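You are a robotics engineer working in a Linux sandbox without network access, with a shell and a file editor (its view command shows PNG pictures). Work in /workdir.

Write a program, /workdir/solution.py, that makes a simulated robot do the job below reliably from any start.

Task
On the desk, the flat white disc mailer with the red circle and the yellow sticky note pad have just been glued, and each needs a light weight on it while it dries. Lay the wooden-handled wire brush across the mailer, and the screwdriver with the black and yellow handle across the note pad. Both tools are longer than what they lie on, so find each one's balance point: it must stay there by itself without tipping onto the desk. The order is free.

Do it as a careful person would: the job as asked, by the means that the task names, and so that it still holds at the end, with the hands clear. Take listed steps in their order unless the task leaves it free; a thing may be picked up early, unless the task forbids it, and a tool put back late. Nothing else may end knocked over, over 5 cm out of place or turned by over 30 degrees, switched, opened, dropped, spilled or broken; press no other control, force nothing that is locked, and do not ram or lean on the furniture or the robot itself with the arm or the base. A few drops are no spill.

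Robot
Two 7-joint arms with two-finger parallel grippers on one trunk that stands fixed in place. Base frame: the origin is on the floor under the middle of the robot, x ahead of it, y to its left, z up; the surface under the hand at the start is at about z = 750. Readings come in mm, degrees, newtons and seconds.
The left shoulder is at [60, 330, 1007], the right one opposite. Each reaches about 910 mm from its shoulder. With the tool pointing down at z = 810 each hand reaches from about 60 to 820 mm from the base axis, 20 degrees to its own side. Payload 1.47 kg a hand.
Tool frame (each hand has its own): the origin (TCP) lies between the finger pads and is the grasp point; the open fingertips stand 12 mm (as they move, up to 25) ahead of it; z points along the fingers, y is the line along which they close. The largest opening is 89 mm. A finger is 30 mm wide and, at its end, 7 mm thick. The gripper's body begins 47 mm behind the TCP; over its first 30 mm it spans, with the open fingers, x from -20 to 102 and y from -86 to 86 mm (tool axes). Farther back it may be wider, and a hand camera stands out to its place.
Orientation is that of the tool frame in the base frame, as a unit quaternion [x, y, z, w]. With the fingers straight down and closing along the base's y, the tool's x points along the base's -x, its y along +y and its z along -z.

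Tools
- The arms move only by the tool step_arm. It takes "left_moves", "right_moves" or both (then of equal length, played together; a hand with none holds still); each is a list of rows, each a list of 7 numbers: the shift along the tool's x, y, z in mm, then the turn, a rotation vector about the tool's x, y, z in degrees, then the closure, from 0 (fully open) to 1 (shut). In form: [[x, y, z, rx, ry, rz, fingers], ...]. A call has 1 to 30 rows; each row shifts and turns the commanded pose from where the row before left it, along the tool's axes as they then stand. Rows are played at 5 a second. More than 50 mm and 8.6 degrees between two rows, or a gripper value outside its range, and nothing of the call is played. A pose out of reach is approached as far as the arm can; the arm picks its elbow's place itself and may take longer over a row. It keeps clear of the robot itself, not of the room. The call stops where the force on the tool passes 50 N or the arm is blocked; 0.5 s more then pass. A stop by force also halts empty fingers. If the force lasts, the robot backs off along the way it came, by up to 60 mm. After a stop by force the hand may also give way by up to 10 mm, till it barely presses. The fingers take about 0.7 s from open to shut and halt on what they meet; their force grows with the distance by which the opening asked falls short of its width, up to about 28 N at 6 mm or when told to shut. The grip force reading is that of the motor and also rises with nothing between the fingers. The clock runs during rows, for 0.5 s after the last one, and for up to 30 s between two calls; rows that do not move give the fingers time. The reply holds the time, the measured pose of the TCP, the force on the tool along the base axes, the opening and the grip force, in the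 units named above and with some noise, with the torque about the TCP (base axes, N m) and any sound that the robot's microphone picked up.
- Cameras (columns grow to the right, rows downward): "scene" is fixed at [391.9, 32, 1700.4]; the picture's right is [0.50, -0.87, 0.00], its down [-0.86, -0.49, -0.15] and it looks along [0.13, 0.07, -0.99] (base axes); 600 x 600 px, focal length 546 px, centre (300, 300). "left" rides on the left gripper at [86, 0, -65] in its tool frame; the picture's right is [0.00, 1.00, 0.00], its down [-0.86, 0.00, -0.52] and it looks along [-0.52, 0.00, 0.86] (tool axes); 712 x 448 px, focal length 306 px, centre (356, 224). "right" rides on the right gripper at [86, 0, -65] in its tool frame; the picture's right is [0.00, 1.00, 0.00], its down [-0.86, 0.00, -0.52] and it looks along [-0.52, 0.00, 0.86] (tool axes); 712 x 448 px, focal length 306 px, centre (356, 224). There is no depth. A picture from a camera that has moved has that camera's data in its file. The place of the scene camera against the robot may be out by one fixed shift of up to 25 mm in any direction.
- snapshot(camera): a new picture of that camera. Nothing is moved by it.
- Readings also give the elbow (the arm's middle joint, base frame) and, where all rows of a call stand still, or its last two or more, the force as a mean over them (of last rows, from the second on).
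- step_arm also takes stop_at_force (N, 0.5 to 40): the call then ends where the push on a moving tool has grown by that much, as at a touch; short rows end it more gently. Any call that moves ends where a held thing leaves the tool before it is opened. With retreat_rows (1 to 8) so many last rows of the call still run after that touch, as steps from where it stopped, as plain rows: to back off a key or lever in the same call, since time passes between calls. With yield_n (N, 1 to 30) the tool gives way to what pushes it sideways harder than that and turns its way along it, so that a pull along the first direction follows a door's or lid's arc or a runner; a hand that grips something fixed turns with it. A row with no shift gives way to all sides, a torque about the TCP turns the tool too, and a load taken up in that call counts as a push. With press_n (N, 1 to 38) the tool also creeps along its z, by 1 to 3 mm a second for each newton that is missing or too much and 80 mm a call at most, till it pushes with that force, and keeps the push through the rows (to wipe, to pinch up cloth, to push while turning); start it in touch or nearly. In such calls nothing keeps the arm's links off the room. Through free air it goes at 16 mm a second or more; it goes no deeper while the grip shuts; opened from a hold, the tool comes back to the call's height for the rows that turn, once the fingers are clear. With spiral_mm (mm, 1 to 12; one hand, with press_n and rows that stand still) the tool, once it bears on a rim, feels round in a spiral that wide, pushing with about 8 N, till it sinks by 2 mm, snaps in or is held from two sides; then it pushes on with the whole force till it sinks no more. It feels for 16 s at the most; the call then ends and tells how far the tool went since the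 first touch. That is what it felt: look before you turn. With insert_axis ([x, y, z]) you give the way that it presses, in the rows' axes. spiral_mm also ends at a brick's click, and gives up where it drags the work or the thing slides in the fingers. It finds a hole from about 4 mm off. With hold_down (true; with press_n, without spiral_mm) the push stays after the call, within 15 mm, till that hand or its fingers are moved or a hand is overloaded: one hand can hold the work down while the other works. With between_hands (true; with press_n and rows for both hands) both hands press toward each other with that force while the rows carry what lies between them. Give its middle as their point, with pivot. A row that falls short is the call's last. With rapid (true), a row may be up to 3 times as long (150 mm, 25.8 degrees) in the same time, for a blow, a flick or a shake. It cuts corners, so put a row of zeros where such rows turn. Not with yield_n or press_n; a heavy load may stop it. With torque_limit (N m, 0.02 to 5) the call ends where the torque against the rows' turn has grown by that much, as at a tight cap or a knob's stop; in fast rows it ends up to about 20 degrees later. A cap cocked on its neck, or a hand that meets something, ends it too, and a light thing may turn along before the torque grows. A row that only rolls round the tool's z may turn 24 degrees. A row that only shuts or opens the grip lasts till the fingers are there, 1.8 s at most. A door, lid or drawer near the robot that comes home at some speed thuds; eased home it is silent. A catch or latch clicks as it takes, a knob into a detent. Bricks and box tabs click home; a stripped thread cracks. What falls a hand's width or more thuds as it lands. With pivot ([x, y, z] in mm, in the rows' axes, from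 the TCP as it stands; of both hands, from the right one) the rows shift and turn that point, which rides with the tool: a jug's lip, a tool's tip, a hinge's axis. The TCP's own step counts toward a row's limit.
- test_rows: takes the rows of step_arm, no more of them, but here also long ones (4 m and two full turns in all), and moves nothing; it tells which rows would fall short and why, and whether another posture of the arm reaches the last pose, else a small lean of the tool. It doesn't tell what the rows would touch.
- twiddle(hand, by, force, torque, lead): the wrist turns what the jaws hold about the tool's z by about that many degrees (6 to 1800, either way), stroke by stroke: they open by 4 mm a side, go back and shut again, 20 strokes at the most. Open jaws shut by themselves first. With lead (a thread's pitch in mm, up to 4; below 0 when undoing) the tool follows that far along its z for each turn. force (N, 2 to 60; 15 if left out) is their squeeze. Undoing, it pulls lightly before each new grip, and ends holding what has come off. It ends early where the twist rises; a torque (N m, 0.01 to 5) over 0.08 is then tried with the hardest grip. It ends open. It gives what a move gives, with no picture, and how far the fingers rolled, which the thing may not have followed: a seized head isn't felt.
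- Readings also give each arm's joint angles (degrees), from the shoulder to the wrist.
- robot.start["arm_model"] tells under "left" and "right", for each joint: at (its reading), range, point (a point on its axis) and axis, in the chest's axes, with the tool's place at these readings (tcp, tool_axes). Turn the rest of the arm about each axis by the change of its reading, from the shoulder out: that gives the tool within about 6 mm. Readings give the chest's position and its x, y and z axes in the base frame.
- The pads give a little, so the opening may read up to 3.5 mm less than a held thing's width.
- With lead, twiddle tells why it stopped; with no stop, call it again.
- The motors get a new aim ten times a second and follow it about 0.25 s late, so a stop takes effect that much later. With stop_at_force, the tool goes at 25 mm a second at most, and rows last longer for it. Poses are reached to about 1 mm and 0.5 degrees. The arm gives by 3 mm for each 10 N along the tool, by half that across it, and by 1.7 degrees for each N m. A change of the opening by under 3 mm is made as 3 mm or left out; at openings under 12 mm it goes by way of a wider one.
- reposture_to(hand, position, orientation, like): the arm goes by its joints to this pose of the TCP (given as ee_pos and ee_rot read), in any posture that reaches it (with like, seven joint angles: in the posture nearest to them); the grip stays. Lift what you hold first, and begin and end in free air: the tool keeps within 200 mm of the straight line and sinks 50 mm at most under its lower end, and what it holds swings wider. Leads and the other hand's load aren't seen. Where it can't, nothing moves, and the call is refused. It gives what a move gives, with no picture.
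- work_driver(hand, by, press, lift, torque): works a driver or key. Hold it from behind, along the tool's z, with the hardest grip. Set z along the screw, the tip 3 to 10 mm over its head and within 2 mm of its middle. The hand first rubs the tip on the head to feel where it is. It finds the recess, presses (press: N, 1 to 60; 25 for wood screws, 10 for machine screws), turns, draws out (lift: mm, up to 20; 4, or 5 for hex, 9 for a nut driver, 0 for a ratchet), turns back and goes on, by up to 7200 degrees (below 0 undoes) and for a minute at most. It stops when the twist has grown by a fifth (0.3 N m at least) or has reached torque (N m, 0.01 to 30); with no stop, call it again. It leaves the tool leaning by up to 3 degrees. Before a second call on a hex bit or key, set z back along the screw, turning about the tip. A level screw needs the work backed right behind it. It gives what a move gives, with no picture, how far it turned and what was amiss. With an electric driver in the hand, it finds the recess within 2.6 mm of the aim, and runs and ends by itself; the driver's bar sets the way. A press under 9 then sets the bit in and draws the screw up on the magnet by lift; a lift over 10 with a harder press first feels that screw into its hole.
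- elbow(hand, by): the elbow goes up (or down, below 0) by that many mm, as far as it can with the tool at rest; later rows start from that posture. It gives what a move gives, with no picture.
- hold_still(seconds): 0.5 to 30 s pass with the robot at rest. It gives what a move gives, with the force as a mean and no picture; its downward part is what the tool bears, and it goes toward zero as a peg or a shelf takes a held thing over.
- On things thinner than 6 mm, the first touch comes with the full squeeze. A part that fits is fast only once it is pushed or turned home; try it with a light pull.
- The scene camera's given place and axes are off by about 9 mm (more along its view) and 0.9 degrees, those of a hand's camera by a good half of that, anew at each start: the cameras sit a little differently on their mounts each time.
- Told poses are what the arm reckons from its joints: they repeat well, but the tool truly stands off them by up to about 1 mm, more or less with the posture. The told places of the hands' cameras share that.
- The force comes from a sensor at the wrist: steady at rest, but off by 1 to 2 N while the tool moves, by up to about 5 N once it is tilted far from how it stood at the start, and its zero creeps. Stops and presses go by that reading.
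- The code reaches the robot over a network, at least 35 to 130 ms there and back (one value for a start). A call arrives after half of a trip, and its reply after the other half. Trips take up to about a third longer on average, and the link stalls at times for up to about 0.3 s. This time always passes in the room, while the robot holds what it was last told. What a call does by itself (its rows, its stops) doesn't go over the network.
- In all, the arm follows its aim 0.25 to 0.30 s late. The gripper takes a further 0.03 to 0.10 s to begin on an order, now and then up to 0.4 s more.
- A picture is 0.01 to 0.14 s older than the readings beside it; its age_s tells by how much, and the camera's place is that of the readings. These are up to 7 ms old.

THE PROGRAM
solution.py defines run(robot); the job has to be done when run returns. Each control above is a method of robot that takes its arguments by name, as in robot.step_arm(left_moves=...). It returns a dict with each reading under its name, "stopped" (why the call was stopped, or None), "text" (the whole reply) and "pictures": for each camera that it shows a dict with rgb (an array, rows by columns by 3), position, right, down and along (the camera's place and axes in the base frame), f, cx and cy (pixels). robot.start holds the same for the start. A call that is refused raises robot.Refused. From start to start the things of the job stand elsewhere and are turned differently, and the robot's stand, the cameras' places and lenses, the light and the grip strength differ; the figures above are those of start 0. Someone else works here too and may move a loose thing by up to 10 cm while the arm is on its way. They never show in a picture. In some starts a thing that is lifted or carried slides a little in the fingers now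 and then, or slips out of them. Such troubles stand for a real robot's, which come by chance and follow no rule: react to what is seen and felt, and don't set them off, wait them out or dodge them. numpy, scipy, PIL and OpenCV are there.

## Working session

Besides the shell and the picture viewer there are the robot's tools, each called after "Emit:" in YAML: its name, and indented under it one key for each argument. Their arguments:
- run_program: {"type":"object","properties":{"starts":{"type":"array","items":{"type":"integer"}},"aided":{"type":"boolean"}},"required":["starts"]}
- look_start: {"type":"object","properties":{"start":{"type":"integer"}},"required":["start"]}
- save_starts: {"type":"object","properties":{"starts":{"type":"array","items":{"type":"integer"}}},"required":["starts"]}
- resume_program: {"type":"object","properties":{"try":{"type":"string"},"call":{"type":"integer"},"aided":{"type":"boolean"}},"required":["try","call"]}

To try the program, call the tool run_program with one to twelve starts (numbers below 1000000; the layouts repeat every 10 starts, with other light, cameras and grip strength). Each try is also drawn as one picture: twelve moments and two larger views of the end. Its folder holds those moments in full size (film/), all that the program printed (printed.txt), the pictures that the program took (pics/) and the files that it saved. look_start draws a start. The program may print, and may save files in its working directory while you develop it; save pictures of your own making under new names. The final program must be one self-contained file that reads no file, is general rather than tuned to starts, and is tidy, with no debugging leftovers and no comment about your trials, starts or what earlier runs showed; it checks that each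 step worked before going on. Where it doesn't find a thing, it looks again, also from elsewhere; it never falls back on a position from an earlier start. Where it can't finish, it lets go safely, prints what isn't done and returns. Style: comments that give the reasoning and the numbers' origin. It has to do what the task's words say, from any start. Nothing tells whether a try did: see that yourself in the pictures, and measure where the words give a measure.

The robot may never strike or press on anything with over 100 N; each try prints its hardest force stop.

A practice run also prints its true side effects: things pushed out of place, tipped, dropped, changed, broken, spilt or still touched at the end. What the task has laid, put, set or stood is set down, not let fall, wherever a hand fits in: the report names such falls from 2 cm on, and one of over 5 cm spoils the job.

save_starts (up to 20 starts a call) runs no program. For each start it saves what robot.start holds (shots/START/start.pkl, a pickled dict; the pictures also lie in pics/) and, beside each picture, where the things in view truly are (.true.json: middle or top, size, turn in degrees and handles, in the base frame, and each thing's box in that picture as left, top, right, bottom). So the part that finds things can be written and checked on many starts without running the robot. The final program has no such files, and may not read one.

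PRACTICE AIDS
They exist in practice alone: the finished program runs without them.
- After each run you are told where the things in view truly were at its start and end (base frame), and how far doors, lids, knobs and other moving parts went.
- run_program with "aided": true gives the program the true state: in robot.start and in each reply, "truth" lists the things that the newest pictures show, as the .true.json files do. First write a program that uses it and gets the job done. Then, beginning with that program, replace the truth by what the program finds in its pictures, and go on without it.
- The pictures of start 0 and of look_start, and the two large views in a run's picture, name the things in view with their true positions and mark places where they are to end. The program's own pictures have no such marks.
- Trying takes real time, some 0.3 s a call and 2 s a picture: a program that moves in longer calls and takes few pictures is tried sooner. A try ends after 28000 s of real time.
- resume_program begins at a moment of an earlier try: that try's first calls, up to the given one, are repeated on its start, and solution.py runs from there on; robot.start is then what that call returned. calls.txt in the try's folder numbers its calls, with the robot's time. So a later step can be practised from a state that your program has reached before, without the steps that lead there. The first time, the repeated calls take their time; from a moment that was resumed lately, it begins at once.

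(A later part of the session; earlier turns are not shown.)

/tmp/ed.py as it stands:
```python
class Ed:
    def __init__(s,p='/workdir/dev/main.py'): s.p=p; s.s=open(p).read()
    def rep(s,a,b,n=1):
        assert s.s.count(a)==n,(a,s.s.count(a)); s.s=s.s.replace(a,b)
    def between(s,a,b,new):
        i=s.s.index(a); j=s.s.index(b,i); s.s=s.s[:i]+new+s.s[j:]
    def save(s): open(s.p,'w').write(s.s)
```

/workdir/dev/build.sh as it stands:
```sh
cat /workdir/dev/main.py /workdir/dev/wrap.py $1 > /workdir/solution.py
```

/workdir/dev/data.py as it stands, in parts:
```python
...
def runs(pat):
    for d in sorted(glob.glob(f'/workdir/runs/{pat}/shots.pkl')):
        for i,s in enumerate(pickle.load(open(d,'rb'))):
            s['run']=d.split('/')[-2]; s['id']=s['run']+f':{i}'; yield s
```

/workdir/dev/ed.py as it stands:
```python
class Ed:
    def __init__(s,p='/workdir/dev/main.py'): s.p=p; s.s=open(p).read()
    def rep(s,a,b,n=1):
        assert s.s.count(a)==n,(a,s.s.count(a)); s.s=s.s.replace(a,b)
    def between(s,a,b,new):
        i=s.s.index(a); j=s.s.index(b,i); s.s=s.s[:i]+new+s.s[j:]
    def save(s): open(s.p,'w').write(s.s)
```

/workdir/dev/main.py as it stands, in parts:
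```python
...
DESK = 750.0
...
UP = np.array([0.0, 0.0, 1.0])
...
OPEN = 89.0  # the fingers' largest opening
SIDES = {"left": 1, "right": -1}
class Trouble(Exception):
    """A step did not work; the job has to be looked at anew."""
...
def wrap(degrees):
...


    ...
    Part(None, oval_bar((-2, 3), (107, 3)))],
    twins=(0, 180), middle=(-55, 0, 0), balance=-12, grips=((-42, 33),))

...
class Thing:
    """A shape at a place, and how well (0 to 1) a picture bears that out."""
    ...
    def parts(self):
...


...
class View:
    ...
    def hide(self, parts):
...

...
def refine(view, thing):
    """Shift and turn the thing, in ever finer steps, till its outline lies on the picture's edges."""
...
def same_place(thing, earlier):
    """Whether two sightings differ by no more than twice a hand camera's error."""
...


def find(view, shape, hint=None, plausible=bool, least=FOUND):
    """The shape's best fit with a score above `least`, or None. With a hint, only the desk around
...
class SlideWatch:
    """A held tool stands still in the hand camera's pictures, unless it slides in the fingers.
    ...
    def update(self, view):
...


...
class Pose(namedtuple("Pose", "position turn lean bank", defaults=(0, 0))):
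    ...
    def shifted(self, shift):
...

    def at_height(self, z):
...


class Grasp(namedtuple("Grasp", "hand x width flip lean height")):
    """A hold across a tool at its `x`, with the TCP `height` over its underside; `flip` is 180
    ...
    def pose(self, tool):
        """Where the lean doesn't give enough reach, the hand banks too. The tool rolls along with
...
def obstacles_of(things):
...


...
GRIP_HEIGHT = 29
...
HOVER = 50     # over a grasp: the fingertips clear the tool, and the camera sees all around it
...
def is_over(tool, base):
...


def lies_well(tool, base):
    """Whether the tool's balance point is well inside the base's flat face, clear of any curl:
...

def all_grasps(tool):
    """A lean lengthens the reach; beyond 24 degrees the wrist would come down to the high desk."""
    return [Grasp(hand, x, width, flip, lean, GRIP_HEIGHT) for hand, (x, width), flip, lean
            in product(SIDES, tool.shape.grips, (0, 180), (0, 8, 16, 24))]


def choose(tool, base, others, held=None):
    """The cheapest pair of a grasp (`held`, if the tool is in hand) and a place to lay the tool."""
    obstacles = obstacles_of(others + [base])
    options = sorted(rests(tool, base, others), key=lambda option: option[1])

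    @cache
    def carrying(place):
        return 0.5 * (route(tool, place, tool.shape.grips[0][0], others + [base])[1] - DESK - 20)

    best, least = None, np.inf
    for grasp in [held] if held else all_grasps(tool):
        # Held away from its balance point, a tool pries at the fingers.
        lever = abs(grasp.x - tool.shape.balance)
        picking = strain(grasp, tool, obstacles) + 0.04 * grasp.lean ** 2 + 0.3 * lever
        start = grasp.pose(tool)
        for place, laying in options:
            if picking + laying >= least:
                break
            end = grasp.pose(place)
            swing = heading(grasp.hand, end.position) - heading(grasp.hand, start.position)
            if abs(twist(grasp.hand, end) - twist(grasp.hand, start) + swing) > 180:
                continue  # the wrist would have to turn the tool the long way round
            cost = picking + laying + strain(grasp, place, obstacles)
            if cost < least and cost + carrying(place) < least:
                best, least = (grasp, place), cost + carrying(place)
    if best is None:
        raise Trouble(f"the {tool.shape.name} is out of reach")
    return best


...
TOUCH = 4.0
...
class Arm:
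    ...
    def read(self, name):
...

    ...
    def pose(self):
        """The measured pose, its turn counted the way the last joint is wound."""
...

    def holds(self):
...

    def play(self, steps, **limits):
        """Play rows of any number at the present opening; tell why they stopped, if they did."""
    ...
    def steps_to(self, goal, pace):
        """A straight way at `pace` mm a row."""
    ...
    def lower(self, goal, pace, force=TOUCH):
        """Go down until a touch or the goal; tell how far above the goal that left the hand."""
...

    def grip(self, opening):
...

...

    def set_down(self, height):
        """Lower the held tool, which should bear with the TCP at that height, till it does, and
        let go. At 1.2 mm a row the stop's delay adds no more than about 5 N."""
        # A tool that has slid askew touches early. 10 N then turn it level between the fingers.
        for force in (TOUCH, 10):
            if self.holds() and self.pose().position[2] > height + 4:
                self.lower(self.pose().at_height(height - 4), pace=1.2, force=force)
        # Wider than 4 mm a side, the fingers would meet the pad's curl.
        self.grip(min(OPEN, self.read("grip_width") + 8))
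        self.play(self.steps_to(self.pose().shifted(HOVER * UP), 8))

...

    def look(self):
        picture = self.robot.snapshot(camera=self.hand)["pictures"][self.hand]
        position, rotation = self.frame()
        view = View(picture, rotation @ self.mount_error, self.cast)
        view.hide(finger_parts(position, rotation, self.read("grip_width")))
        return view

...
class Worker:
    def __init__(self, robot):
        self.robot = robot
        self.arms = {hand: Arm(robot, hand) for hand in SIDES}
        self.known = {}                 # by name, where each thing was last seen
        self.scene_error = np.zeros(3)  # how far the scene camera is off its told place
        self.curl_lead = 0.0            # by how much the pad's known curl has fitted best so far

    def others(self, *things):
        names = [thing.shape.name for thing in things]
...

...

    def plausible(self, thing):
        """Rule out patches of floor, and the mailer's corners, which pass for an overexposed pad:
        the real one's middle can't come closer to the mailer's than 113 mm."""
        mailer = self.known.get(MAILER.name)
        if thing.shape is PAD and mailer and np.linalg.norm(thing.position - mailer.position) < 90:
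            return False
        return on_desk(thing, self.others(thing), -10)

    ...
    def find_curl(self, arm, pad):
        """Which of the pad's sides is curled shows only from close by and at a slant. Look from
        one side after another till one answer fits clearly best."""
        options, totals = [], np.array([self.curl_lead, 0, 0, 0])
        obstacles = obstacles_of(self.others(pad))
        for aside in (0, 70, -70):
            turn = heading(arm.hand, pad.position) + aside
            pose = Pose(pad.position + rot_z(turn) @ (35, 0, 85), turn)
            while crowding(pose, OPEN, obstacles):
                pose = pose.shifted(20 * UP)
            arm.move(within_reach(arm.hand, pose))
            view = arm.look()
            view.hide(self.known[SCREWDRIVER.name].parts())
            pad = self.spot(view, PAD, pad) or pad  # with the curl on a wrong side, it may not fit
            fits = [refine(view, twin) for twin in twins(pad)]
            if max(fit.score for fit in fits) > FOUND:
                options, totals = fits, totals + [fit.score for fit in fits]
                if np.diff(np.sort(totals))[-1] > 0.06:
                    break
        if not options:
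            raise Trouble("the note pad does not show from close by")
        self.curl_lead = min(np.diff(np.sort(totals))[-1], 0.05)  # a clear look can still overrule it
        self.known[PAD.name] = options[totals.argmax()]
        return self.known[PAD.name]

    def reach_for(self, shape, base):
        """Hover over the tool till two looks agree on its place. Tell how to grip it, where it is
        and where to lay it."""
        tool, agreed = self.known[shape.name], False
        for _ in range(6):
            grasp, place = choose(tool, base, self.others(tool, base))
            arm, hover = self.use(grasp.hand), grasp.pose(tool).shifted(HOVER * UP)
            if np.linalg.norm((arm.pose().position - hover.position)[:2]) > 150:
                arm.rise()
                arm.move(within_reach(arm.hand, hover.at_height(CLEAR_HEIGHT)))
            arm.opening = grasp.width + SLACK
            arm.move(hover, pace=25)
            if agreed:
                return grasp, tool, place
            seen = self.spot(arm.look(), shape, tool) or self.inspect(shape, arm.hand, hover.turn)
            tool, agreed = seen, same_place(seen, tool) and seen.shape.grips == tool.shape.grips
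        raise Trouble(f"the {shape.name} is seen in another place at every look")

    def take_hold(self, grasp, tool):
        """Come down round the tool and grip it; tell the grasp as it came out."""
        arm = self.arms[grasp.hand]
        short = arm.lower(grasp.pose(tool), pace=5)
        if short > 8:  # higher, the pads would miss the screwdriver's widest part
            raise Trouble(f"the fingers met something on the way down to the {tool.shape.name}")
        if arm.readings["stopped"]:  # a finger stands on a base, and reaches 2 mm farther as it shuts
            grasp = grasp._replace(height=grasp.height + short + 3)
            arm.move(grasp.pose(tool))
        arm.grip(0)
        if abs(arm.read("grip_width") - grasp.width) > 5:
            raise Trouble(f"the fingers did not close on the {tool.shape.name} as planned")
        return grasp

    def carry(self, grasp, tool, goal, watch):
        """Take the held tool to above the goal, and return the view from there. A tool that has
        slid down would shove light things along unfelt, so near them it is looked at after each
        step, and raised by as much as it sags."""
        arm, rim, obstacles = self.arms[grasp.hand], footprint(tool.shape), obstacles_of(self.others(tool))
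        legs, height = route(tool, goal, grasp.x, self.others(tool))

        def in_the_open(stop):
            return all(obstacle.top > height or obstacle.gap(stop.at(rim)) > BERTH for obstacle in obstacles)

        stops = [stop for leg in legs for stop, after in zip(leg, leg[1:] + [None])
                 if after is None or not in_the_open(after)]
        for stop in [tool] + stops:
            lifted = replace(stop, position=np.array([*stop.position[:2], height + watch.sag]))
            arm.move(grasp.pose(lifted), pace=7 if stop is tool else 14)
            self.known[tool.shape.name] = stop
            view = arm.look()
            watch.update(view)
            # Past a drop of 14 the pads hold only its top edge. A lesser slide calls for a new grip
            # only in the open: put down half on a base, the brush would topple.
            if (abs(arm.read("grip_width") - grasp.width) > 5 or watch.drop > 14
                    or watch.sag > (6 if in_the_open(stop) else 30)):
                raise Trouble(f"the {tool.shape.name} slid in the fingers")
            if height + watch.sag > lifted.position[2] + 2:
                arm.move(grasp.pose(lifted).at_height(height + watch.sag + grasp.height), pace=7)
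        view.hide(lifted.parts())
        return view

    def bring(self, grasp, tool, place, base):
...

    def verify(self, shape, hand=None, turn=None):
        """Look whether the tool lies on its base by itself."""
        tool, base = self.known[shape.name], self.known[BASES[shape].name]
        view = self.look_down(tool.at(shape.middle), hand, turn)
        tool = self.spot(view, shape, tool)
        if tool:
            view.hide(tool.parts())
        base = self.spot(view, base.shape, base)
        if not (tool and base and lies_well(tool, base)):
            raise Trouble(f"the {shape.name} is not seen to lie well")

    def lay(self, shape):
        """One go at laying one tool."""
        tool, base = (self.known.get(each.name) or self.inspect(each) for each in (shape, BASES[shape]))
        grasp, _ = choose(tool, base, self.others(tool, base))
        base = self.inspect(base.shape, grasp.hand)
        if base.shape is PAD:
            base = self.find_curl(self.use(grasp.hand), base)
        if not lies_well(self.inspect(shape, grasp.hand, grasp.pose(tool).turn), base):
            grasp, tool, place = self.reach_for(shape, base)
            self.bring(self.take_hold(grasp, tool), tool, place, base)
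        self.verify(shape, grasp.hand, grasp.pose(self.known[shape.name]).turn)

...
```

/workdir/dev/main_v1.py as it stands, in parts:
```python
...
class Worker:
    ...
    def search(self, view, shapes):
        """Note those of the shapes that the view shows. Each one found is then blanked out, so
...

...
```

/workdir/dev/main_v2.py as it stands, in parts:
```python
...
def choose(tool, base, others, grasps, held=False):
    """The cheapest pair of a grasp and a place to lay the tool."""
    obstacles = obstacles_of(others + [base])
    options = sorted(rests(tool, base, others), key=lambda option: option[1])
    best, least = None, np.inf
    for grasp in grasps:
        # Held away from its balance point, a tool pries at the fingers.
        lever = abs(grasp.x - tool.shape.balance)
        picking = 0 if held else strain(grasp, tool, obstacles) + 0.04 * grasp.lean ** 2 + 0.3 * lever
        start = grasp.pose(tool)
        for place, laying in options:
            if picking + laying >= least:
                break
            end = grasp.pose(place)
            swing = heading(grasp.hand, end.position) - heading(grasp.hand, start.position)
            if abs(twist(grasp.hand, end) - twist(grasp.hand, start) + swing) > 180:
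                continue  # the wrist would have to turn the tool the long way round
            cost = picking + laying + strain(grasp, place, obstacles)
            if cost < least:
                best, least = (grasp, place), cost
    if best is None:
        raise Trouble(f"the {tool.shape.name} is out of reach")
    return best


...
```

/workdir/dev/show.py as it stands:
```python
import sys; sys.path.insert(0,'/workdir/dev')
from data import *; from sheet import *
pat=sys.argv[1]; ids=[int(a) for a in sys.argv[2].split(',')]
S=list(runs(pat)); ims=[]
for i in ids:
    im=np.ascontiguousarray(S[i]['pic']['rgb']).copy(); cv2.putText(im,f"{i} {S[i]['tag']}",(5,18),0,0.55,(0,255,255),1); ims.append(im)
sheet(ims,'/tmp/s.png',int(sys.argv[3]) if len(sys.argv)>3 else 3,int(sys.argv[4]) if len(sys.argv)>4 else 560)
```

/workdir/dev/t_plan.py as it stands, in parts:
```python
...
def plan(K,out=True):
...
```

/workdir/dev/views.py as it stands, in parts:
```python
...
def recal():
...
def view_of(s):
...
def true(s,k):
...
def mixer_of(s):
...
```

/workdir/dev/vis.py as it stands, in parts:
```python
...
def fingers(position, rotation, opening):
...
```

View /tmp/s.png

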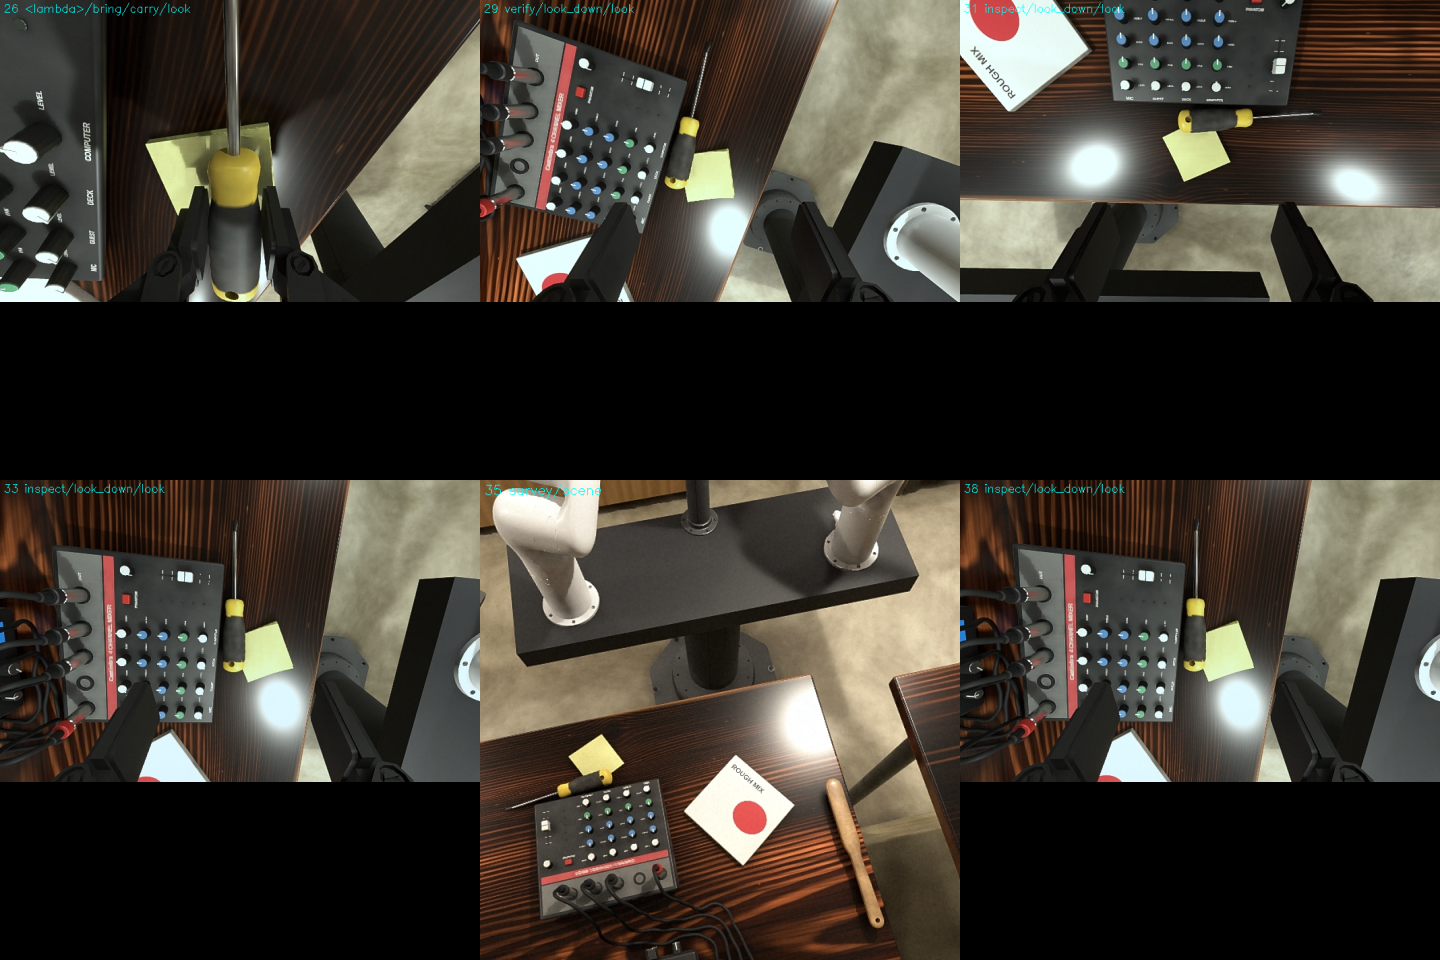

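```bash
cd /workdir
cat > dev/slips.py <<'E'
import sys,glob,re,numpy as np
for d in sorted(glob.glob('/workdir/runs/*')):
    if d.split('/')[-1]<'007': continue
    try: L=open(d+'/log.txt').read().split('\n')
    except: continue
    last=''
    for i,l in enumerate(L):
        if l.startswith('    '): last=l.split()[2]
        if l.startswith('# TRUTH flat'):
            v=[np.array(x.replace(',',' ').split(),float) for x in re.findall(r'\[(.*?)\]',l)]
            if v[0][2]-v[1][2]>6 and v[1][2]<767 and not any('set_down/lower' in x for x in L[i:i+2]):
                nxt=[x for x in L[i+1:i+25] if x.startswith('# TRUTH flat')][:2]
                h=[x for x in L[i:i+4] if x.startswith('    ')][:1]
                print(d.split('/')[-1],l[24:100],'| hand',h and re.search(r'\[.*?\]',h[0])[0],h and re.search(r' w \S+',h[0])[0],'|',[x.split('->')[1][:42] for x in nxt])
        elif l.startswith('# TRUTH') and 'bring' not in last and 'take_hold/grip' not in last and 'get_free' not in last or l.startswith('# TRUTH sticky') or l.startswith('# TRUTH disc'):
            v=[np.array(x.replace(',',' ').split(),float) for x in re.findall(r'\[(.*?)\]',l)]
            if np.linalg.norm((v[1]-v[0])[:2])>20 and 'wire' not in l: print(d.split('/')[-1],'MOVED',l.split()[3],(v[1]-v[0]).round(),'after',last)
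E
python3 dev/slips.py | cut -c1-260
```

```text
009_start13 MOVED mailer [-74. -58.   0.] after bring/carry/move
009_start13 MOVED mailer [-84.   2.   0.] after bring/sight_base/carry/move
009_start15 MOVED note [ -38. -145.    0.] after bring/carry/move
009_start15 MOVED note [-23. -22.   0.] after bring/carry/move
010_start13  [357.0, 37.0, 781.0] 91.0 -> [353.0, 10.0, 765.0] 102.0 tilt 1  inhand [-40 | hand [362.4, -29.0, 795.9]  w 28.5 | [' [353.0, 10.0, 765.0] 102.0 tilt 0  inhand', ' [353.0, 10.0, 766.0] 102.0 tilt 1  inhand']
010_start20  [467.0, 152.0, 781.0] 96.0 -> [468.0, 139.0, 765.0] 96.0 tilt 22  inhand [- | hand [471.1, 97.1, 794.9]  w 29.5 | []
010_start4  [442.0, 39.0, 781.0] -110.0 -> [448.0, 20.0, 765.0] -105.0 tilt 0  inhand [ | hand [457.1, 58.2, 795.6]  w 29.2 | [' [448.0, 20.0, 766.0] -105.0 tilt 1  inhan', ' [448.0, 20.0, 765.0] -105.0 tilt 0 ']
011_start13  [384.0, 20.0, 781.0] 91.0 -> [374.0, -3.0, 765.0] 104.0 tilt 0  inhand [-43 | hand [385.1, -45.1, 795.6]  w 29.1 | [' [373.0, -3.0, 766.0] 104.0 tilt 1  inhand', ' [373.0, -3.0, 765.0] 105.0 tilt 0 ']
013_start102  [483.0, -204.0, 784.0] -89.0 -> [483.0, -204.0, 764.0] -90.0 tilt 171  inha | hand [483.3, -160.4, 784.1]  w 32.5 | [' [484.0, -204.0, 763.0] -90.0 tilt 173 ']
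024_start2  [483.0, 131.0, 765.0] -173.0 -> [512.0, 93.0, 758.0] -171.0 tilt 157  | hand [526.5, 136.0, 829.1]  w 48.8 | [' [512.0, 93.0, 780.0] -172.0 tilt 157  inh', ' [504.0, 58.0, 759.0] -180.0 tilt 160  inh']
024_start2  [512.0, 93.0, 780.0] -172.0 -> [504.0, 58.0, 759.0] -180.0 tilt 160  inhand | hand [542.4, 58.7, 807.0]  w 0.0 | [' [504.0, 58.0, 759.0] -180.0 tilt 161  inh', ' [504.0, 61.0, 757.0] -177.0 tilt 173  inh']
024_start6  [462.0, -410.0, 774.0] -70.0 -> [494.0, -401.0, 760.0] -86.0 tilt 170  | hand [443.9, -371.7, 846.1]  w 41.5 | []
```

```bash
cd /workdir; cat dev/data.py | head -30; cat > /tmp/th.py <<'E'
import glob,re,collections
C=collections.defaultdict(list)
for d in sorted(glob.glob('/workdir/runs/0[12]*')):
    try: L=open(d+'/log.txt').read().split('\n')
    except: continue
    sag=''
    for l in L:
        if l.startswith('# update'): sag=l.split()[2]
        if 'bring/set_down/lower' in l:
            z=float(l.split(']')[0].split()[-1])-750; w=float(re.search(r' w (\S+)',l)[1])
            C['sd' if w>31 else 'br'].append(f"{z-(35 if w>31 else 41):.1f}/{float(sag):.0f}"+('' if 'stopped' in l else 'N'))
for k in C: print(k,' '.join(C[k]))
E
python3 /tmp/th.py
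cat > dev/t_follow2.py <<'E'
"""Real carries: scores of the believed place and of the best other place in the last views."""
import sys; sys.path.insert(0,'/workdir/dev')
import main; from views import *
from multiprocessing import Pool
cv2.setNumThreads(1); recal()
def cases(run):
    S=list(runs(run)); out=[]; i=0; log=open(f'/workdir/runs/{run}/log.txt').read()
    fakes={('pad' if 'pad' in n else 'mailer'):(np.array(v.split(),float),float(a)) for n,v,a in re.findall(r'FAKE (.*?) \[(.*?)\] (\S+)',log)}; seen=set()
    while i<len(S):
        if 'carry' not in S[i]['tag']: i+=1; continue
        j=i
        while j+1<len(S) and 'carry' in S[j+1]['tag']: j+=1
        last=S[j]; tcp=np.array(last['state'][last['cam']+'_ee_pos'])
        a=min(('screwdriver','brush'),key=lambda k:np.linalg.norm(true(last,k).position-tcp)); b={'screwdriver':'pad','brush':'mailer'}[a]
        good=lies_well(true(last,a),true(last,b)); B=true(last,b)
        bel=Thing(B.shape,B.position+(1.5,-1.5,0),B.yaw+.5) if good else Thing(B.shape,B.position+fakes[b][0],B.yaw+fakes[b][1]) if b in fakes else None
        if bel and lies_well(true(last,a),bel):
            row=[]
            for n in range(j,max(i-1,j-6),-1):
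                s=S[n]; v=view_of(s); v.hide(true(s,a).parts())
                w=Worker.__new__(Worker); w.known={'mixer':mixer_of(s),'disc mailer':true(s,'mailer')}
                f=find(v,B.shape,bel,w.plausible,0.0)
                row.append((refine(v,bel).score,f.score if f else 0,np.linalg.norm(f.position-B.position) if f else 999,abs(wrap(f.yaw-B.yaw)) if f else 999))
            out.append((last['id'],b,good,row))
        i=j+1
    return out
R=[os.path.basename(d) for p in('010','011','014','02') for d in sorted(glob.glob(f'/workdir/runs/{p}*'))]
with Pool(2) as P: D=sum(P.map(cases,R),[])
pickle.dump(D,open('/tmp/follow2.pkl','wb'))
for id,b,good,row in sorted(D,key=lambda d:(d[2],d[1])):
    o=[]
    for old,new,err,ye in row:
        o.append(f'{100*old:.0f}/{100*new:.0f}'+(f'!{err:.0f}' if err>8 else '')+('y' if ye>8 else ''))
        if old>0.3: break
    if not good or len(o)>1: print('STILL' if good else 'MOVED',b,id,' '.join(o))
print(sum(d[2] for d in D),'still')
E
timeout 570 python3 dev/t_follow2.py
```

```text
import pickle,json,glob,os,numpy as np
NAMES={'screwdriver':'flat screwdriver','pad':'sticky note pad','brush':'wire brush','mailer':'disc mailer'}
def starts(ids=None):
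    for d in sorted(glob.glob('/workdir/shots/*'),key=lambda d:int(os.path.basename(d))):
        i=int(os.path.basename(d))
        if ids is not None and i not in ids: continue
        s=pickle.load(open(d+'/start.pkl','rb')); T={}
        for c in('scene','left','right'):
            for t in json.load(open(f'{d}/pics/000_{c}.true.json'))['things']: T[t['name']]=t
        for c in('scene','left','right'):
            yield dict(id=f'{i}{c[0]}',tag='start',cam=c,pic=s['pictures'][c],truth=T,state=s)
def runs(pat):
    for d in sorted(glob.glob(f'/workdir/runs/{pat}/shots.pkl')):
        for i,s in enumerate(pickle.load(open(d,'rb'))):
            s['run']=d.split('/')[-2]; s['id']=s['run']+f':{i}'; yield s
sd -0.3/-1 -1.1/-0 -0.2/-1 -0.4/-1 0.2/-0 1.6/-1 -0.1/-0 -0.1/-1 0.3/-1 0.6/-0 -1.1/0 0.7/-1 1.3/-0 -0.3/-0 -0.1/-1 0.4/-1 -0.2/-1 -0.3/-1 -3.1/-0N 0.0/-0 -4.7/-1N 0.8/-1 -2.3/-1N -0.8/-0 -4.7/0N -0.3/-0 -3.6/-0N 0.9/-1 -0.4/-1 -3.6/-1N -0.4/-0 -0.1/-1 0.0/-1 11.9/-0 11.8/-0 -0.1/-1
br 0.2/0 4.9/5 4.9/5 0.1/0 0.1/0 4.5/7 4.4/7 0.5/0 -0.3/2 5.8/4 0.6/4N 0.3/1 2.6/4 0.2/3 0.0/0 0.3/0 0.9/0 3.8/4 0.4/0 0.5/0 4.2/0 4.1/0 0.7/2 0.0/-1 0.9/0 0.5/0 -0.5/0 0.4/0 1.0/-0 -0.2/0 -0.3/0 1.0/1 0.7/0 -0.3/1 0.4/1 -0.2/0 0.8/0 0.1/0 -0.9/0
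MOVED mailer 014_start1:48 1/34 1/35 1/43 1/45 0/42 0/47
MOVED mailer 014_start3:65 11/35 5/41 6/12 3/9!23y 4/7!33y 5/5!37
MOVED mailer 014_start7:51 1/32 1/37 0/40 0/29 0/35 0/26
MOVED mailer 014_start8:51 2/31 1/37 2/41 1/15y 1/27 1/26
MOVED mailer 014_start9:28 2/30 3/34 2/25 2/20!9 1/14!11 5/18!11
MOVED pad 014_start1:20 3/74 2/69 4/69 3/58 3/35 3/17
MOVED pad 014_start3:25 4/30 4/36 4/45 3/44 4/47 1/48
MOVED pad 014_start5:18 2/73 4/67 5/53 1/44 0/0!43 0/0!999y
MOVED pad 014_start7:24 2/62 0/48 0/67 0/68 1/71 0/63
MOVED pad 014_start8:24 1/66 1/56 1/46 0/4!18y 0/0!999y 0/0!999y
MOVED pad 023_start0:22 0/8!10 0/8!11 0/15 0/23 1/18 1/15!15
MOVED pad 024_start6:28 0/7!16y 0/35 0/62 0/64 0/72 0/74
STILL mailer 010_start13:57 19/19 17/17 15/15 11/11 7/7 5/5
STILL mailer 010_start4:58 20/20y 12/12 11/11 7/7 5/5 5/5
STILL mailer 011_start13:52 21/21 14/14 10/10 12/12 11/11 7/7!140y
STILL mailer 011_start17:48 23/23 19/19 31/31
STILL mailer 014_start3:74 21/21 45/45
STILL mailer 014_start5:44 22/22 40/40
STILL mailer 014_start7:63 16/16y 22/22 19/19 20/20 16/16 13/13
STILL mailer 024_start4:47 20/20y 13/13 13/13 14/14 10/10 6/6
STILL pad 010_start12:18 18/18 30/30 40/41
STILL pad 010_start13:34 18/18 23/23 29/29 33/33
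STILL pad 010_start2:19 19/19 30/30
STILL pad 010_start20:29 18/18 26/26 30/30
STILL pad 010_start4:33 22/22 16/16 26/27 38/38
STILL pad 011_start13:30 16/16 21/21 28/28 35/35
STILL pad 011_start17:21 15/15 17/17 53/53
STILL pad 011_start18:21 15/15 14/15 15/15 15/15 8/8 5/5
STILL pad 011_start32:18 18/18 29/29 43/43
STILL pad 014_start3:49 20/20 20/20 19/19 21/21 20/20 23/23
STILL pad 014_start7:35 21/21 20/20 17/17 13/13
STILL pad 014_start8:36 19/19 14/15 15/15 16/16 7/7
STILL pad 023_start0:35 18/18 13/13 7/7 4/5!115y 4/7!121y 10/10
STILL pad 024_start2:29 19/19 31/31
STILL pad 024_start8:25 16/16 8/8 20/20 40/40
50 still
```

```bash
cd /workdir; cat > /tmp/e.py <<'E'
import sys; sys.path.insert(0,'/workdir/dev')
from ed import Ed
e=Ed()
e.rep("balance=-12, grips=((-42, 33),))","balance=-12, grips=((-42, 33), (-80, 33), (60, 6)))")
e.between('def all_grasps(tool):','    obstacles = obstacles_of(others + [base])\n    options','''def all_grasps(tool):
    """A lean lengthens the reach; beyond 24 degrees the wrist would come down to the high desk.
    On the thin shaft, the camera has to be on the handle's side to see a slide."""
    return [Grasp(hand, x, width, flip, lean, GRIP_HEIGHT) for hand, (x, width), flip, lean
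            in product(SIDES, tool.shape.grips, (0, 180), (0, 8, 16, 24)) if flip or width > 10]


def choose(tool, base, others, grasps):
    """The cheapest pair of one of the grasps and a place to lay the tool."""
''')
e.rep("for grasp in [held] if held else all_grasps(tool):","for grasp in grasps:")
e.rep('''raise Trouble(f"the {tool.shape.name} is out of reach")''','''raise Trouble(f"no hand can get at the {tool.shape.name}")''')
e.between('    def set_down(self, height):','    def look(self):','''    def touch_down(self, height):
        """Lower the held tool till it bears, and tell how far the TCP is then over the height at
        which it should. At 1.2 mm a row the stop's delay adds no more than about 5 N."""
        # A tool that has slid askew touches early. 10 N then turn it level between the fingers.
        for force in (TOUCH, 10):
            if self.holds() and self.pose().position[2] > height + 4:
                self.lower(self.pose().at_height(DESK + GRIP_HEIGHT - 4), pace=1.2, force=force)
        return self.pose().position[2] - height

    def let_go(self):
        """Open by 4 mm a side, as wider fingers would meet the pad's curl, and draw back."""
        self.grip(min(OPEN, self.read("grip_width") + 8))
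        self.play(self.steps_to(self.pose().shifted(HOVER * UP), 8))

    def get_free(self):
        """After trouble: set down whatever is still held, where it is."""
        if self.holds():
            self.touch_down(DESK + GRIP_HEIGHT)
            self.let_go()

''')
e.rep('''fitted best so far
''','''fitted best so far
        self.blocked = []               # (tool, x) for each time that the fingers couldn't get down
''')
e.rep('''    def plausible(self, thing):''','''    def plan(self, tool, base):
        """A grasp and a place. A grip that was blocked twice, as the tool lies, is not tried again."""
        blocked = [x for earlier, x in self.blocked if same_place(tool, earlier)]
        grasps = [grasp for grasp in all_grasps(tool) if blocked.count(grasp.x) < 2]
        return choose(tool, base, self.others(tool, base), grasps)

    def plausible(self, thing):''')
e.rep("grasp, place = choose(tool, base, self.others(tool, base))","grasp, place = self.plan(tool, base)")
e.rep("grasp, _ = choose(tool, base, self.others(tool, base))","grasp, _ = self.plan(tool, base)")
e.rep('''widest part
''','''widest part
            self.blocked.append((tool, grasp.x))
''')
e.rep('''        """Take the held tool to above the goal, and return the view from there. A tool that has
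        slid down would shove light things along unfelt, so near them it is looked at after each
        step, and raised by as much as it sags."""''','''        """Take the held tool to above the goal, and return the views on the way. A tool that has
        slid down would shove light things along unfelt, so near them it is looked at after each
        step, and raised by as much as it sags."""''')
e.rep('''        for stop in [tool] + stops:''','''        views = []
        for stop in [tool] + stops:''')
e.rep('''            view = arm.look()
            watch.update(view)
''','''            views.append(arm.look())
            watch.update(views[-1])
            views[-1].hide(lifted.parts())
''')
e.between('''        view.hide(lifted.parts())
        return view
''','    def verify(','''        return views

    def moved_to(self, base, views):
        """Where the base has gone, if anywhere, by the last of the views that shows it. A held
        tool hides much of it, so what counts is a far better fit than at its known place."""
        for view in reversed(views):
            score = refine(view, base).score
            moved = find(view, base.shape, base, self.plausible, 0.1 + 1.5 * score)
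            if moved or score > 0.12:
                return moved
        return None

    def bring(self, grasp, tool, place, base):
        """Carry the tool to its place, following the base if that was moved, and set it down."""
        arm = self.arms[grasp.hand]
        watch = SlideWatch(arm.look(), tool, grasp.x)
        views = self.carry(grasp, tool, place, watch)
        for _ in range(3):
            moved = is_over(place, base) and self.moved_to(base, views)
            if not moved:
                break
            base = self.known[base.shape.name] = moved
            _, goal = choose(place, base, self.others(tool, base), [grasp])
            views, place = self.carry(grasp, place, goal, watch), goal
        excess = arm.touch_down(place.position[2] + grasp.height)
        watch.update(arm.look())
        # It bears within 2 mm of where it should. Let go on something higher, it could roll anywhere.
        if excess > watch.sag + 6 and arm.holds():
            self.carry(grasp, place, tool, watch)
            raise Trouble(f"something lay where the {tool.shape.name} was to go")
        arm.let_go()

''')
e.save()
E
python3 /tmp/e.py; cat dev/t_moved.py; cat dev/t_plan.py | head -30
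```

```text
"""The planner on the ten layouts with one thing moved as the other worker does."""
import sys; sys.path.insert(0,'/workdir/dev')
import t_rand; from t_rand import *
S0={int(s['id'][:-1]):s for s in starts(range(10)) if s['cam']=='scene'}
def layout(seed):
    r=np.random.default_rng(seed); s=S0[seed%10]; K={k:true(s,k) for k in SH}; mx=K['mixer']=mixer_of(s)
    for t in K.values(): t.position[2]=DESK
    k=list(SH)[seed//10%4]
    for _ in range(300):
        t=Thing(SH[k],K[k].position+rot_z(r.uniform(0,360))[:,0]*r.uniform(50,100),K[k].yaw+r.uniform(-15,15)); P=t.at(footprint(t.shape)); L=mx.local(P)
        if L[:,0].min()>DESK_FRONT-20 and L[:,1].max()<DESK_LEFT+35 and mx.local(t.position)[1]<DESK_LEFT-25 and min(o.gap(P) for o in obstacles_of([v for j,v in K.items() if j!=k]) if o.bottom<800)>10: K[k]=t; break
    return K
t_rand.layout=layout
if __name__=='__main__':
    with Pool(2) as P: R=P.map(one,range(int(sys.argv[1])))
    print('; '.join(f'{s}{list(SH)[s//10%4][0]}: '+','.join(o) for s,o in R if o))
import sys,time; sys.path.insert(0,'/workdir/dev')
from views import *
def plan(K,out=True):
    res=[]
    for a,b in(('screwdriver','pad'),('brush','mailer')):
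        t0=time.process_time(); O=[v for k,v in K.items() if k not in(a,b)]; g,r=choose(K[a],K[b],O); ob=obstacles_of(O+[K[b]])
        room=min(o.gap(r.at(footprint(r.shape))) for o in obstacles_of(O)); st,h=route(K[a],r,g.x,O+[K[b]]); cr=[crowding(g.pose(t),g.width+SLACK,ob) for t in(K[a],r)]
        if out: print(a[:3],g.hand[0],g[1:],'turn %.0f legs %d h %.0f room %.0f crowd %.0f %.0f'%(wrap(r.yaw-K[a].yaw),len(st),h-DESK,room,*cr),'slant %.0f'%slant_on_pad(r,K[b]) if b=='pad' else '',K[b].local(r.balance_point())[:2].round(),'%.1fs'%(time.process_time()-t0),end=' | ')
        res.append((lies_well(r,K[b]),h-DESK,room,*cr)); K[a]=r
    if out: print()
    return res
def layouts():
    for s in starts(range(10)):
        if s['cam']=='scene': yield dict({k:Thing(SH[k],np.array([*true(s,k).position[:2],DESK]),true(s,k).yaw) for k in SH},mixer=mixer_of(s))
if __name__=='__main__':
    for K in layouts(): plan(K)
```

```bash
cd /workdir; cat dev/t_rand.py; sed -i 's/choose(K\[a\],K\[b\],O)/choose(K[a],K[b],O,all_grasps(K[a]))/' dev/t_plan.py dev/t_rand.py; python3 dev/t_plan.py
```

```text
"""The planner on random layouts like the ten that are known."""
import sys; sys.path.insert(0,'/workdir/dev')
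from t_plan import *
from multiprocessing import Pool
NOM={'screwdriver':(-110,230),'pad':(-110,-30),'brush':(110,310),'mailer':(80,160)}
def layout(seed):
    r=np.random.default_rng(seed); knob=np.array([r.choice([483,533,583]),r.choice([-130,-180,-230]),DESK]); mx=Thing(MIXER,knob+(122,-97,0),0)
    while True:
        K={'mixer':mx}
        for k in ('mailer','pad','brush','screwdriver'):
            for _ in range(200):
                t=Thing(SH[k],knob+(*(NOM[k]+r.uniform(-140,140,2)),0),r.uniform(-180,180)); P=t.at(footprint(t.shape)); L=mx.local(P)
                if L[:,0].min()>DESK_FRONT-5 and L[:,1].max()<DESK_LEFT+35 and np.hypot(*t.position[:2])<830 and min(o.gap(P) for o in obstacles_of(K.values()) if o.bottom<800)>12: K[k]=t; break
            else: break
        else: return K
def one(seed):
    K=layout(seed); out=[]
    for a,b in(('screwdriver','pad'),('brush','mailer')):
        for go in range(4):
            O=[v for k,v in K.items() if k not in(a,b)]
            try: g,r=choose(K[a],K[b],O)
            except Trouble as e: out.append(f'{a[:3]} UNREACH'); break
            ob=obstacles_of(O+[K[b]]); rim=footprint(r.shape); gaps={k:min(o.gap(r.at(rim)) for o in obstacles_of([v]) if o.bottom<800) for k,v in K.items() if k not in(a,b)}; w=min(gaps,key=gaps.get)
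            legs,h=route(K[a],r,g.x,O+[K[b]]); cr=[crowding(g.pose(t),g.width+SLACK,ob) for t in(K[a],r)]
            mid=max(crowding(g.pose(replace(s,position=np.array([*s.position[:2],h]))),g.width,ob) for l in legs for s in l)
            edge=min(K['mixer'].local(s.balance_point())[0]-DESK_FRONT for l in legs for s in l)
            if h>DESK+50 or gaps[w]<6 or max(cr)>2 or mid>2 or go or edge<10: out.append(f'{a[:3]}{go} h{h-DESK:.0f} {w[:3]}{gaps[w]:.0f} cr{cr[0]:.0f}/{mid:.0f}/{cr[1]:.0f} e{edge:.0f}')
            K[a]=r
            if lies_well(r,K[b]): break
        else: out.append('NEVER')
    return seed,out
if __name__=='__main__':
    with Pool(2) as P: R=P.map(one,range(int(sys.argv[1])))
    print('; '.join(f'{s}: '+','.join(o) for s,o in R if o))
scr l (-42, 33, 180, 0, 29) turn 49 legs 1 h 21 room 43 crowd 0 0 slant 5 [-6. 13.] 0.1s | bru l (35, 30, 0, 8, 29) turn 0 legs 1 h 22 room 75 crowd 0 0  [0. 0.] 0.0s | 
scr r (-42, 33, 0, 0, 29) turn -3 legs 1 h 21 room 95 crowd 0 0 slant -5 [ 6. 14.] 0.4s | bru r (35, 30, 180, 8, 29) turn 4 legs 1 h 22 room 60 crowd 0 0  [0. 0.] 0.1s | 
scr l (-42, 33, 180, 0, 29) turn -66 legs 3 h 21 room 23 crowd 0 0 slant 15 [-6. 13.] 0.1s | bru l (-25, 21, 0, 16, 29) turn -1 legs 1 h 22 room 89 crowd 0 0  [0. 0.] 0.0s | 
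scr l (-42, 33, 180, 0, 29) turn 60 legs 1 h 21 room 21 crowd 0 0 slant 5 [-6. 13.] 0.1s | bru l (35, 30, 0, 0, 29) turn -1 legs 1 h 22 room 110 crowd 0 0  [0. 0.] 0.0s | 
scr r (-42, 33, 180, 0, 29) turn 30 legs 1 h 22 room 62 crowd 0 0 slant 5 [-6. 13.] 0.0s | bru l (35, 30, 0, 16, 29) turn 3 legs 1 h 22 room 116 crowd 0 0  [0. 0.] 0.0s | 
scr l (-42, 33, 0, 0, 29) turn -7 legs 1 h 21 room 15 crowd 0 0 slant 5 [-6. 13.] 0.0s | bru l (35, 30, 0, 0, 29) turn -14 legs 1 h 22 room 27 crowd 0 0  [0. 0.] 0.0s | 
scr r (-42, 33, 0, 0, 29) turn -156 legs 3 h 22 room 22 crowd 0 0 slant 15 [ 6. 13.] 0.1s | bru l (35, 30, 180, 0, 29) turn -1 legs 1 h 22 room 127 crowd 0 0  [0. 0.] 0.0s | 
scr l (-42, 33, 180, 0, 29) turn 38 legs 1 h 28 room 45 crowd 0 0 slant 15 [ 6. 13.] 0.1s | bru l (35, 30, 0, 8, 29) turn -1 legs 1 h 22 room 98 crowd 0 0  [0. 0.] 0.0s | 
scr r (-42, 33, 180, 0, 29) turn -60 legs 1 h 21 room 54 crowd 0 0 slant 15 [-6. 13.] 0.1s | bru l (35, 30, 0, 0, 29) turn 0 legs 1 h 22 room 129 crowd 0 0  [0. 0.] 0.0s | 
scr r (-42, 33, 0, 0, 29) turn -158 legs 3 h 22 room 17 crowd 0 0 slant 42 [ 4. 12.] 0.0s | bru l (35, 30, 180, 0, 29) turn -1 legs 1 h 22 room 131 crowd 0 0  [0. 0.] 0.0s | 
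```

```bash
cd /workdir; sed -i "s/or go or edge<10: out.append(f'{a\[:3\]}{go} h/or go or edge<10 or (a=='screwdriver' and g.x!=-42): out.append(f'{a[:3]}{go} x{g.x} h/" dev/t_rand.py; timeout 500 python3 dev/t_moved.py 320 | cut -c1-2500
cat > dev/x_stuck.py <<'E'
E
sh dev/build.sh
```

```text
1s: scr0 x60 h46 mix74 cr0/0/0 e34; 8s: scr0 x-42 h21 mix54 cr0/0/0 e4; 40s: scr0 x-42 h21 mix43 cr0/0/0 e3; 44s: scr0 x-80 h22 mix62 cr0/0/0 e71; 63b: bru0 x35 h22 pad132 cr3/0/0 e216; 117m: scr0 x-42 h28 mix45 cr4/0/0 e44; 128s: scr0 x-42 h21 mix54 cr0/0/0 e10; 139p: scr0 x-42 h28 mix5 cr0/0/0 e65; 241s: scr0 x-80 h28 mix74 cr0/0/0 e34; 248s: scr0 x-42 h21 mix54 cr0/0/0 e3
```

Emit:
resume_program:
  try: "024_start6"
  call: 76
  aided: true

```text
start 6: the program ran to its end; ended at 271 s after 95 calls; force stops 0; side effects: none; picture: runs/025_start6/film.png
truly, at the start (base frame, mm): flat screwdriver middle [396.0, -21.0, 765.0], turned 79.0 degrees; sticky note pad middle [446.0, -320.0, 753.0], turned -62.0 degrees; wire brush middle [719.0, 117.0, 770.0], turned -179.0 degrees; disc mailer middle [599.0, -67.0, 756.0], turned 36.0 degrees; audio mixer computer level knob middle [533.0, -344.0, 788.0], turned to 135.0 degrees (shut 0.0, open 270.0); audio mixer deck level knob middle [533.0, -306.0, 788.0], turned to 0.0 degrees (shut 0.0, open 270.0); audio mixer computer pan knob middle [558.0, -344.0, 791.0], turned to 135.0 degrees (shut 0.0, open 270.0); audio mixer deck pan knob middle [558.0, -306.0, 791.0], turned to 135.0 degrees (shut 0.0, open 270.0); audio mixer guest level knob middle [533.0, -268.0, 788.0], turned to 0.0 degrees (shut 0.0, open 270.0); audio mixer guest pan knob middle [558.0, -268.0, 791.0], turned to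 135.0 degrees (shut 0.0, open 270.0); audio mixer computer bass knob middle [583.0, -344.0, 794.0], turned to 135.0 degrees (shut 0.0, open 270.0); audio mixer deck bass knob middle [583.0, -306.0, 794.0], turned to 135.0 degrees (shut 0.0, open 270.0); audio mixer mic level knob middle [533.0, -230.0, 788.0], turned to 0.0 degrees (shut 0.0, open 270.0); audio mixer main fader middle [559.0, -422.0, 792.0], slid to 30.0 (shut 0.0, open 60.0); audio mixer guest bass knob middle [583.0, -268.0, 794.0], turned to 135.0 degrees (shut 0.0, open 270.0); audio mixer mic pan knob middle [558.0, -230.0, 791.0], turned to 135.0 degrees (shut 0.0, open 270.0)
truly, at the end (base frame, mm): flat screwdriver middle [459.0, -332.0, 763.0], turned -80.0 degrees; sticky note pad middle [446.0, -320.0, 753.0], turned -63.0 degrees; wire brush middle [636.0, -66.0, 782.0], turned 180.0 degrees; disc mailer middle [599.0, -67.0, 756.0], turned 36.0 degrees; audio mixer computer level knob middle [533.0, -344.0, 788.0], turned to 135.0 degrees (shut 0.0, open 270.0); audio mixer main fader middle [559.0, -422.0, 792.0], slid to 30.0 (shut 0.0, open 60.0); audio mixer deck level knob middle [533.0, -306.0, 788.0], turned to 0.0 degrees (shut 0.0, open 270.0); audio mixer computer pan knob middle [558.0, -344.0, 791.0], turned to 135.0 degrees (shut 0.0, open 270.0); audio mixer deck pan knob middle [558.0, -306.0, 791.0], turned to 135.0 degrees (shut 0.0, open 270.0); audio mixer guest level knob middle [533.0, -268.0, 788.0], turned to 0.0 degrees (shut 0.0, open 270.0); audio mixer computer bass knob middle [583.0, -344.0, 794.0], turned to 135.0 degrees (shut 0.0, open 270.0); audio mixer guest pan knob middle [558.0, -268.0, 791.0], turned to 135.0 degrees (shut 0.0, open 270.0);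 audio mixer deck bass knob middle [583.0, -306.0, 794.0], turned to 135.0 degrees (shut 0.0, open 270.0); audio mixer mic level knob middle [533.0, -230.0, 788.0], turned to 0.0 degrees (shut 0.0, open 270.0); audio mixer computer treble knob middle [609.0, -344.0, 797.0], turned to 135.0 degrees (shut 0.0, open 270.0); audio mixer phones knob middle [629.0, -422.0, 799.0], turned to 0.0 degrees (shut 0.0, open 270.0)
truly, parts that move: audio mixer computer level knob turns from 0 (shut) to 270 (open) degrees: 135 at the start, 135 to 135 on the way, 135 at the end; audio mixer deck level knob turns from 0 (shut) to 270 (open) degrees: 0 at the start, 0 to 0 on the way, 0 at the end; audio mixer computer pan knob turns from 0 (shut) to 270 (open) degrees: 135 at the start, 135 to 135 on the way, 135 at the end; audio mixer deck pan knob turns from 0 (shut) to 270 (open) degrees: 135 at the start, 135 to 135 on the way, 135 at the end; audio mixer guest level knob turns from 0 (shut) to 270 (open) degrees: 0 at the start, 0 to 0 on the way, 0 at the end; audio mixer guest pan knob turns from 0 (shut) to 270 (open) degrees: 135 at the start, 135 to 135 on the way, 135 at the end; audio mixer computer bass knob turns from 0 (shut) to 270 (open) degrees: 135 at the start, 135 to 135 on the way, 135 at the end; audio mixer deck bass knob turns from 0 (shut) to 270 (open) degrees: 135 at the start, 135 to 135 on the way, 135 at the end
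Done: the screwdriver across the note pad.
Done: the wire brush across the disc mailer.
```

```bash
cd /workdir; python3 dev/carry.py '025*'; grep 'TRUTH flat\|touch_down' runs/025_start6/log.txt | cut -c1-170 | head -12; grep snap runs/025_start6/log.txt | sed -n '8,18p' | cut -c1-60 | paste -sd' '; python3 dev/show.py 025_start6 8,9,10,13,15,16 3 480
```

```text
025_start6 
  168.1 ('right', 60, 6, 180, 0, 29) w6.5 <z38 t170>.. 2/0 4/-1 <z41 t171> 5/-2 6/-1 7/-2 <z44 t171> 6/1 <z13 t168> [bring touch z30 w6.0] -5/1 <z13 t173>
  232.3 ('left', 35, 30, 180, 0, 29) w29.5 <z42 t0>.......... <z32 t0> [bring touch z42 w29.5].
# TRUTH flat screwdriver [494.0, -401.0, 760.0] -87.0 -> [493.0, -402.0, 788.0] -87.0 tilt 170  inhand [60.6 -0.8 19.3]
# TRUTH flat screwdriver [493.0, -402.0, 788.0] -87.0 -> [479.0, -406.0, 789.0] -87.0 tilt 170  inhand [60.3 -0.2 19.4]
# TRUTH flat screwdriver [479.0, -406.0, 789.0] -87.0 -> [465.0, -412.0, 787.0] -87.0 tilt 171  inhand [60.3 -0.9 19.1]
# TRUTH flat screwdriver [465.0, -412.0, 787.0] -87.0 -> [465.0, -412.0, 790.0] -87.0 tilt 170  inhand [60.6 -0.8 19.4]
# TRUTH flat screwdriver [465.0, -412.0, 790.0] -87.0 -> [457.0, -413.0, 790.0] -79.0 tilt 171  inhand [61.  -0.3 19.3]
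# TRUTH flat screwdriver [457.0, -413.0, 790.0] -79.0 -> [457.0, -392.0, 791.0] -79.0 tilt 171  inhand [61.1 -0.6 20. ]
# TRUTH flat screwdriver [457.0, -392.0, 791.0] -79.0 -> [458.0, -372.0, 793.0] -79.0 tilt 171  inhand [60.5  0.1 19.3]
# TRUTH flat screwdriver [458.0, -372.0, 793.0] -79.0 -> [459.0, -352.0, 793.0] -79.0 tilt 171  inhand [60.7 -0.3 19.6]
# TRUTH flat screwdriver [459.0, -352.0, 793.0] -79.0 -> [459.0, -332.0, 794.0] -79.0 tilt 171  inhand [61.2  0.3 20.1]
# TRUTH flat screwdriver [459.0, -332.0, 794.0] -79.0 -> [459.0, -332.0, 763.0] -78.0 tilt 168  inhand [61.2 -0.1 16.8]
    190.3 r bring/touch_down/lower [471.3, -392.0, 779.6] F [0.0, -0.5, 0.7] w 6.0 [27, 13, -35, 140, 14, 31, -121] stopped in row 30 (right hand): the force on the tool 
    191.3 r bring/touch_down/holds [471.3, -391.9, 779.7] F [0.0, -0.3, 0.6] w 6.0 [27, 13, -35, 140, 14, 31, -121] 
  snap 7 right inspect/look_down/look   snap 8 right reach_for/look   snap 9 right bring/look   snap 10 right bring/carry/look   snap 11 right bring/carry/look   snap 12 right bring/carry/look   snap 13 right bring/carry/look   snap 14 right bring/carry/look   snap 15 right bring/carry/look   snap 16 right bring/carry/look   snap 17 right bring/carry/look
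```

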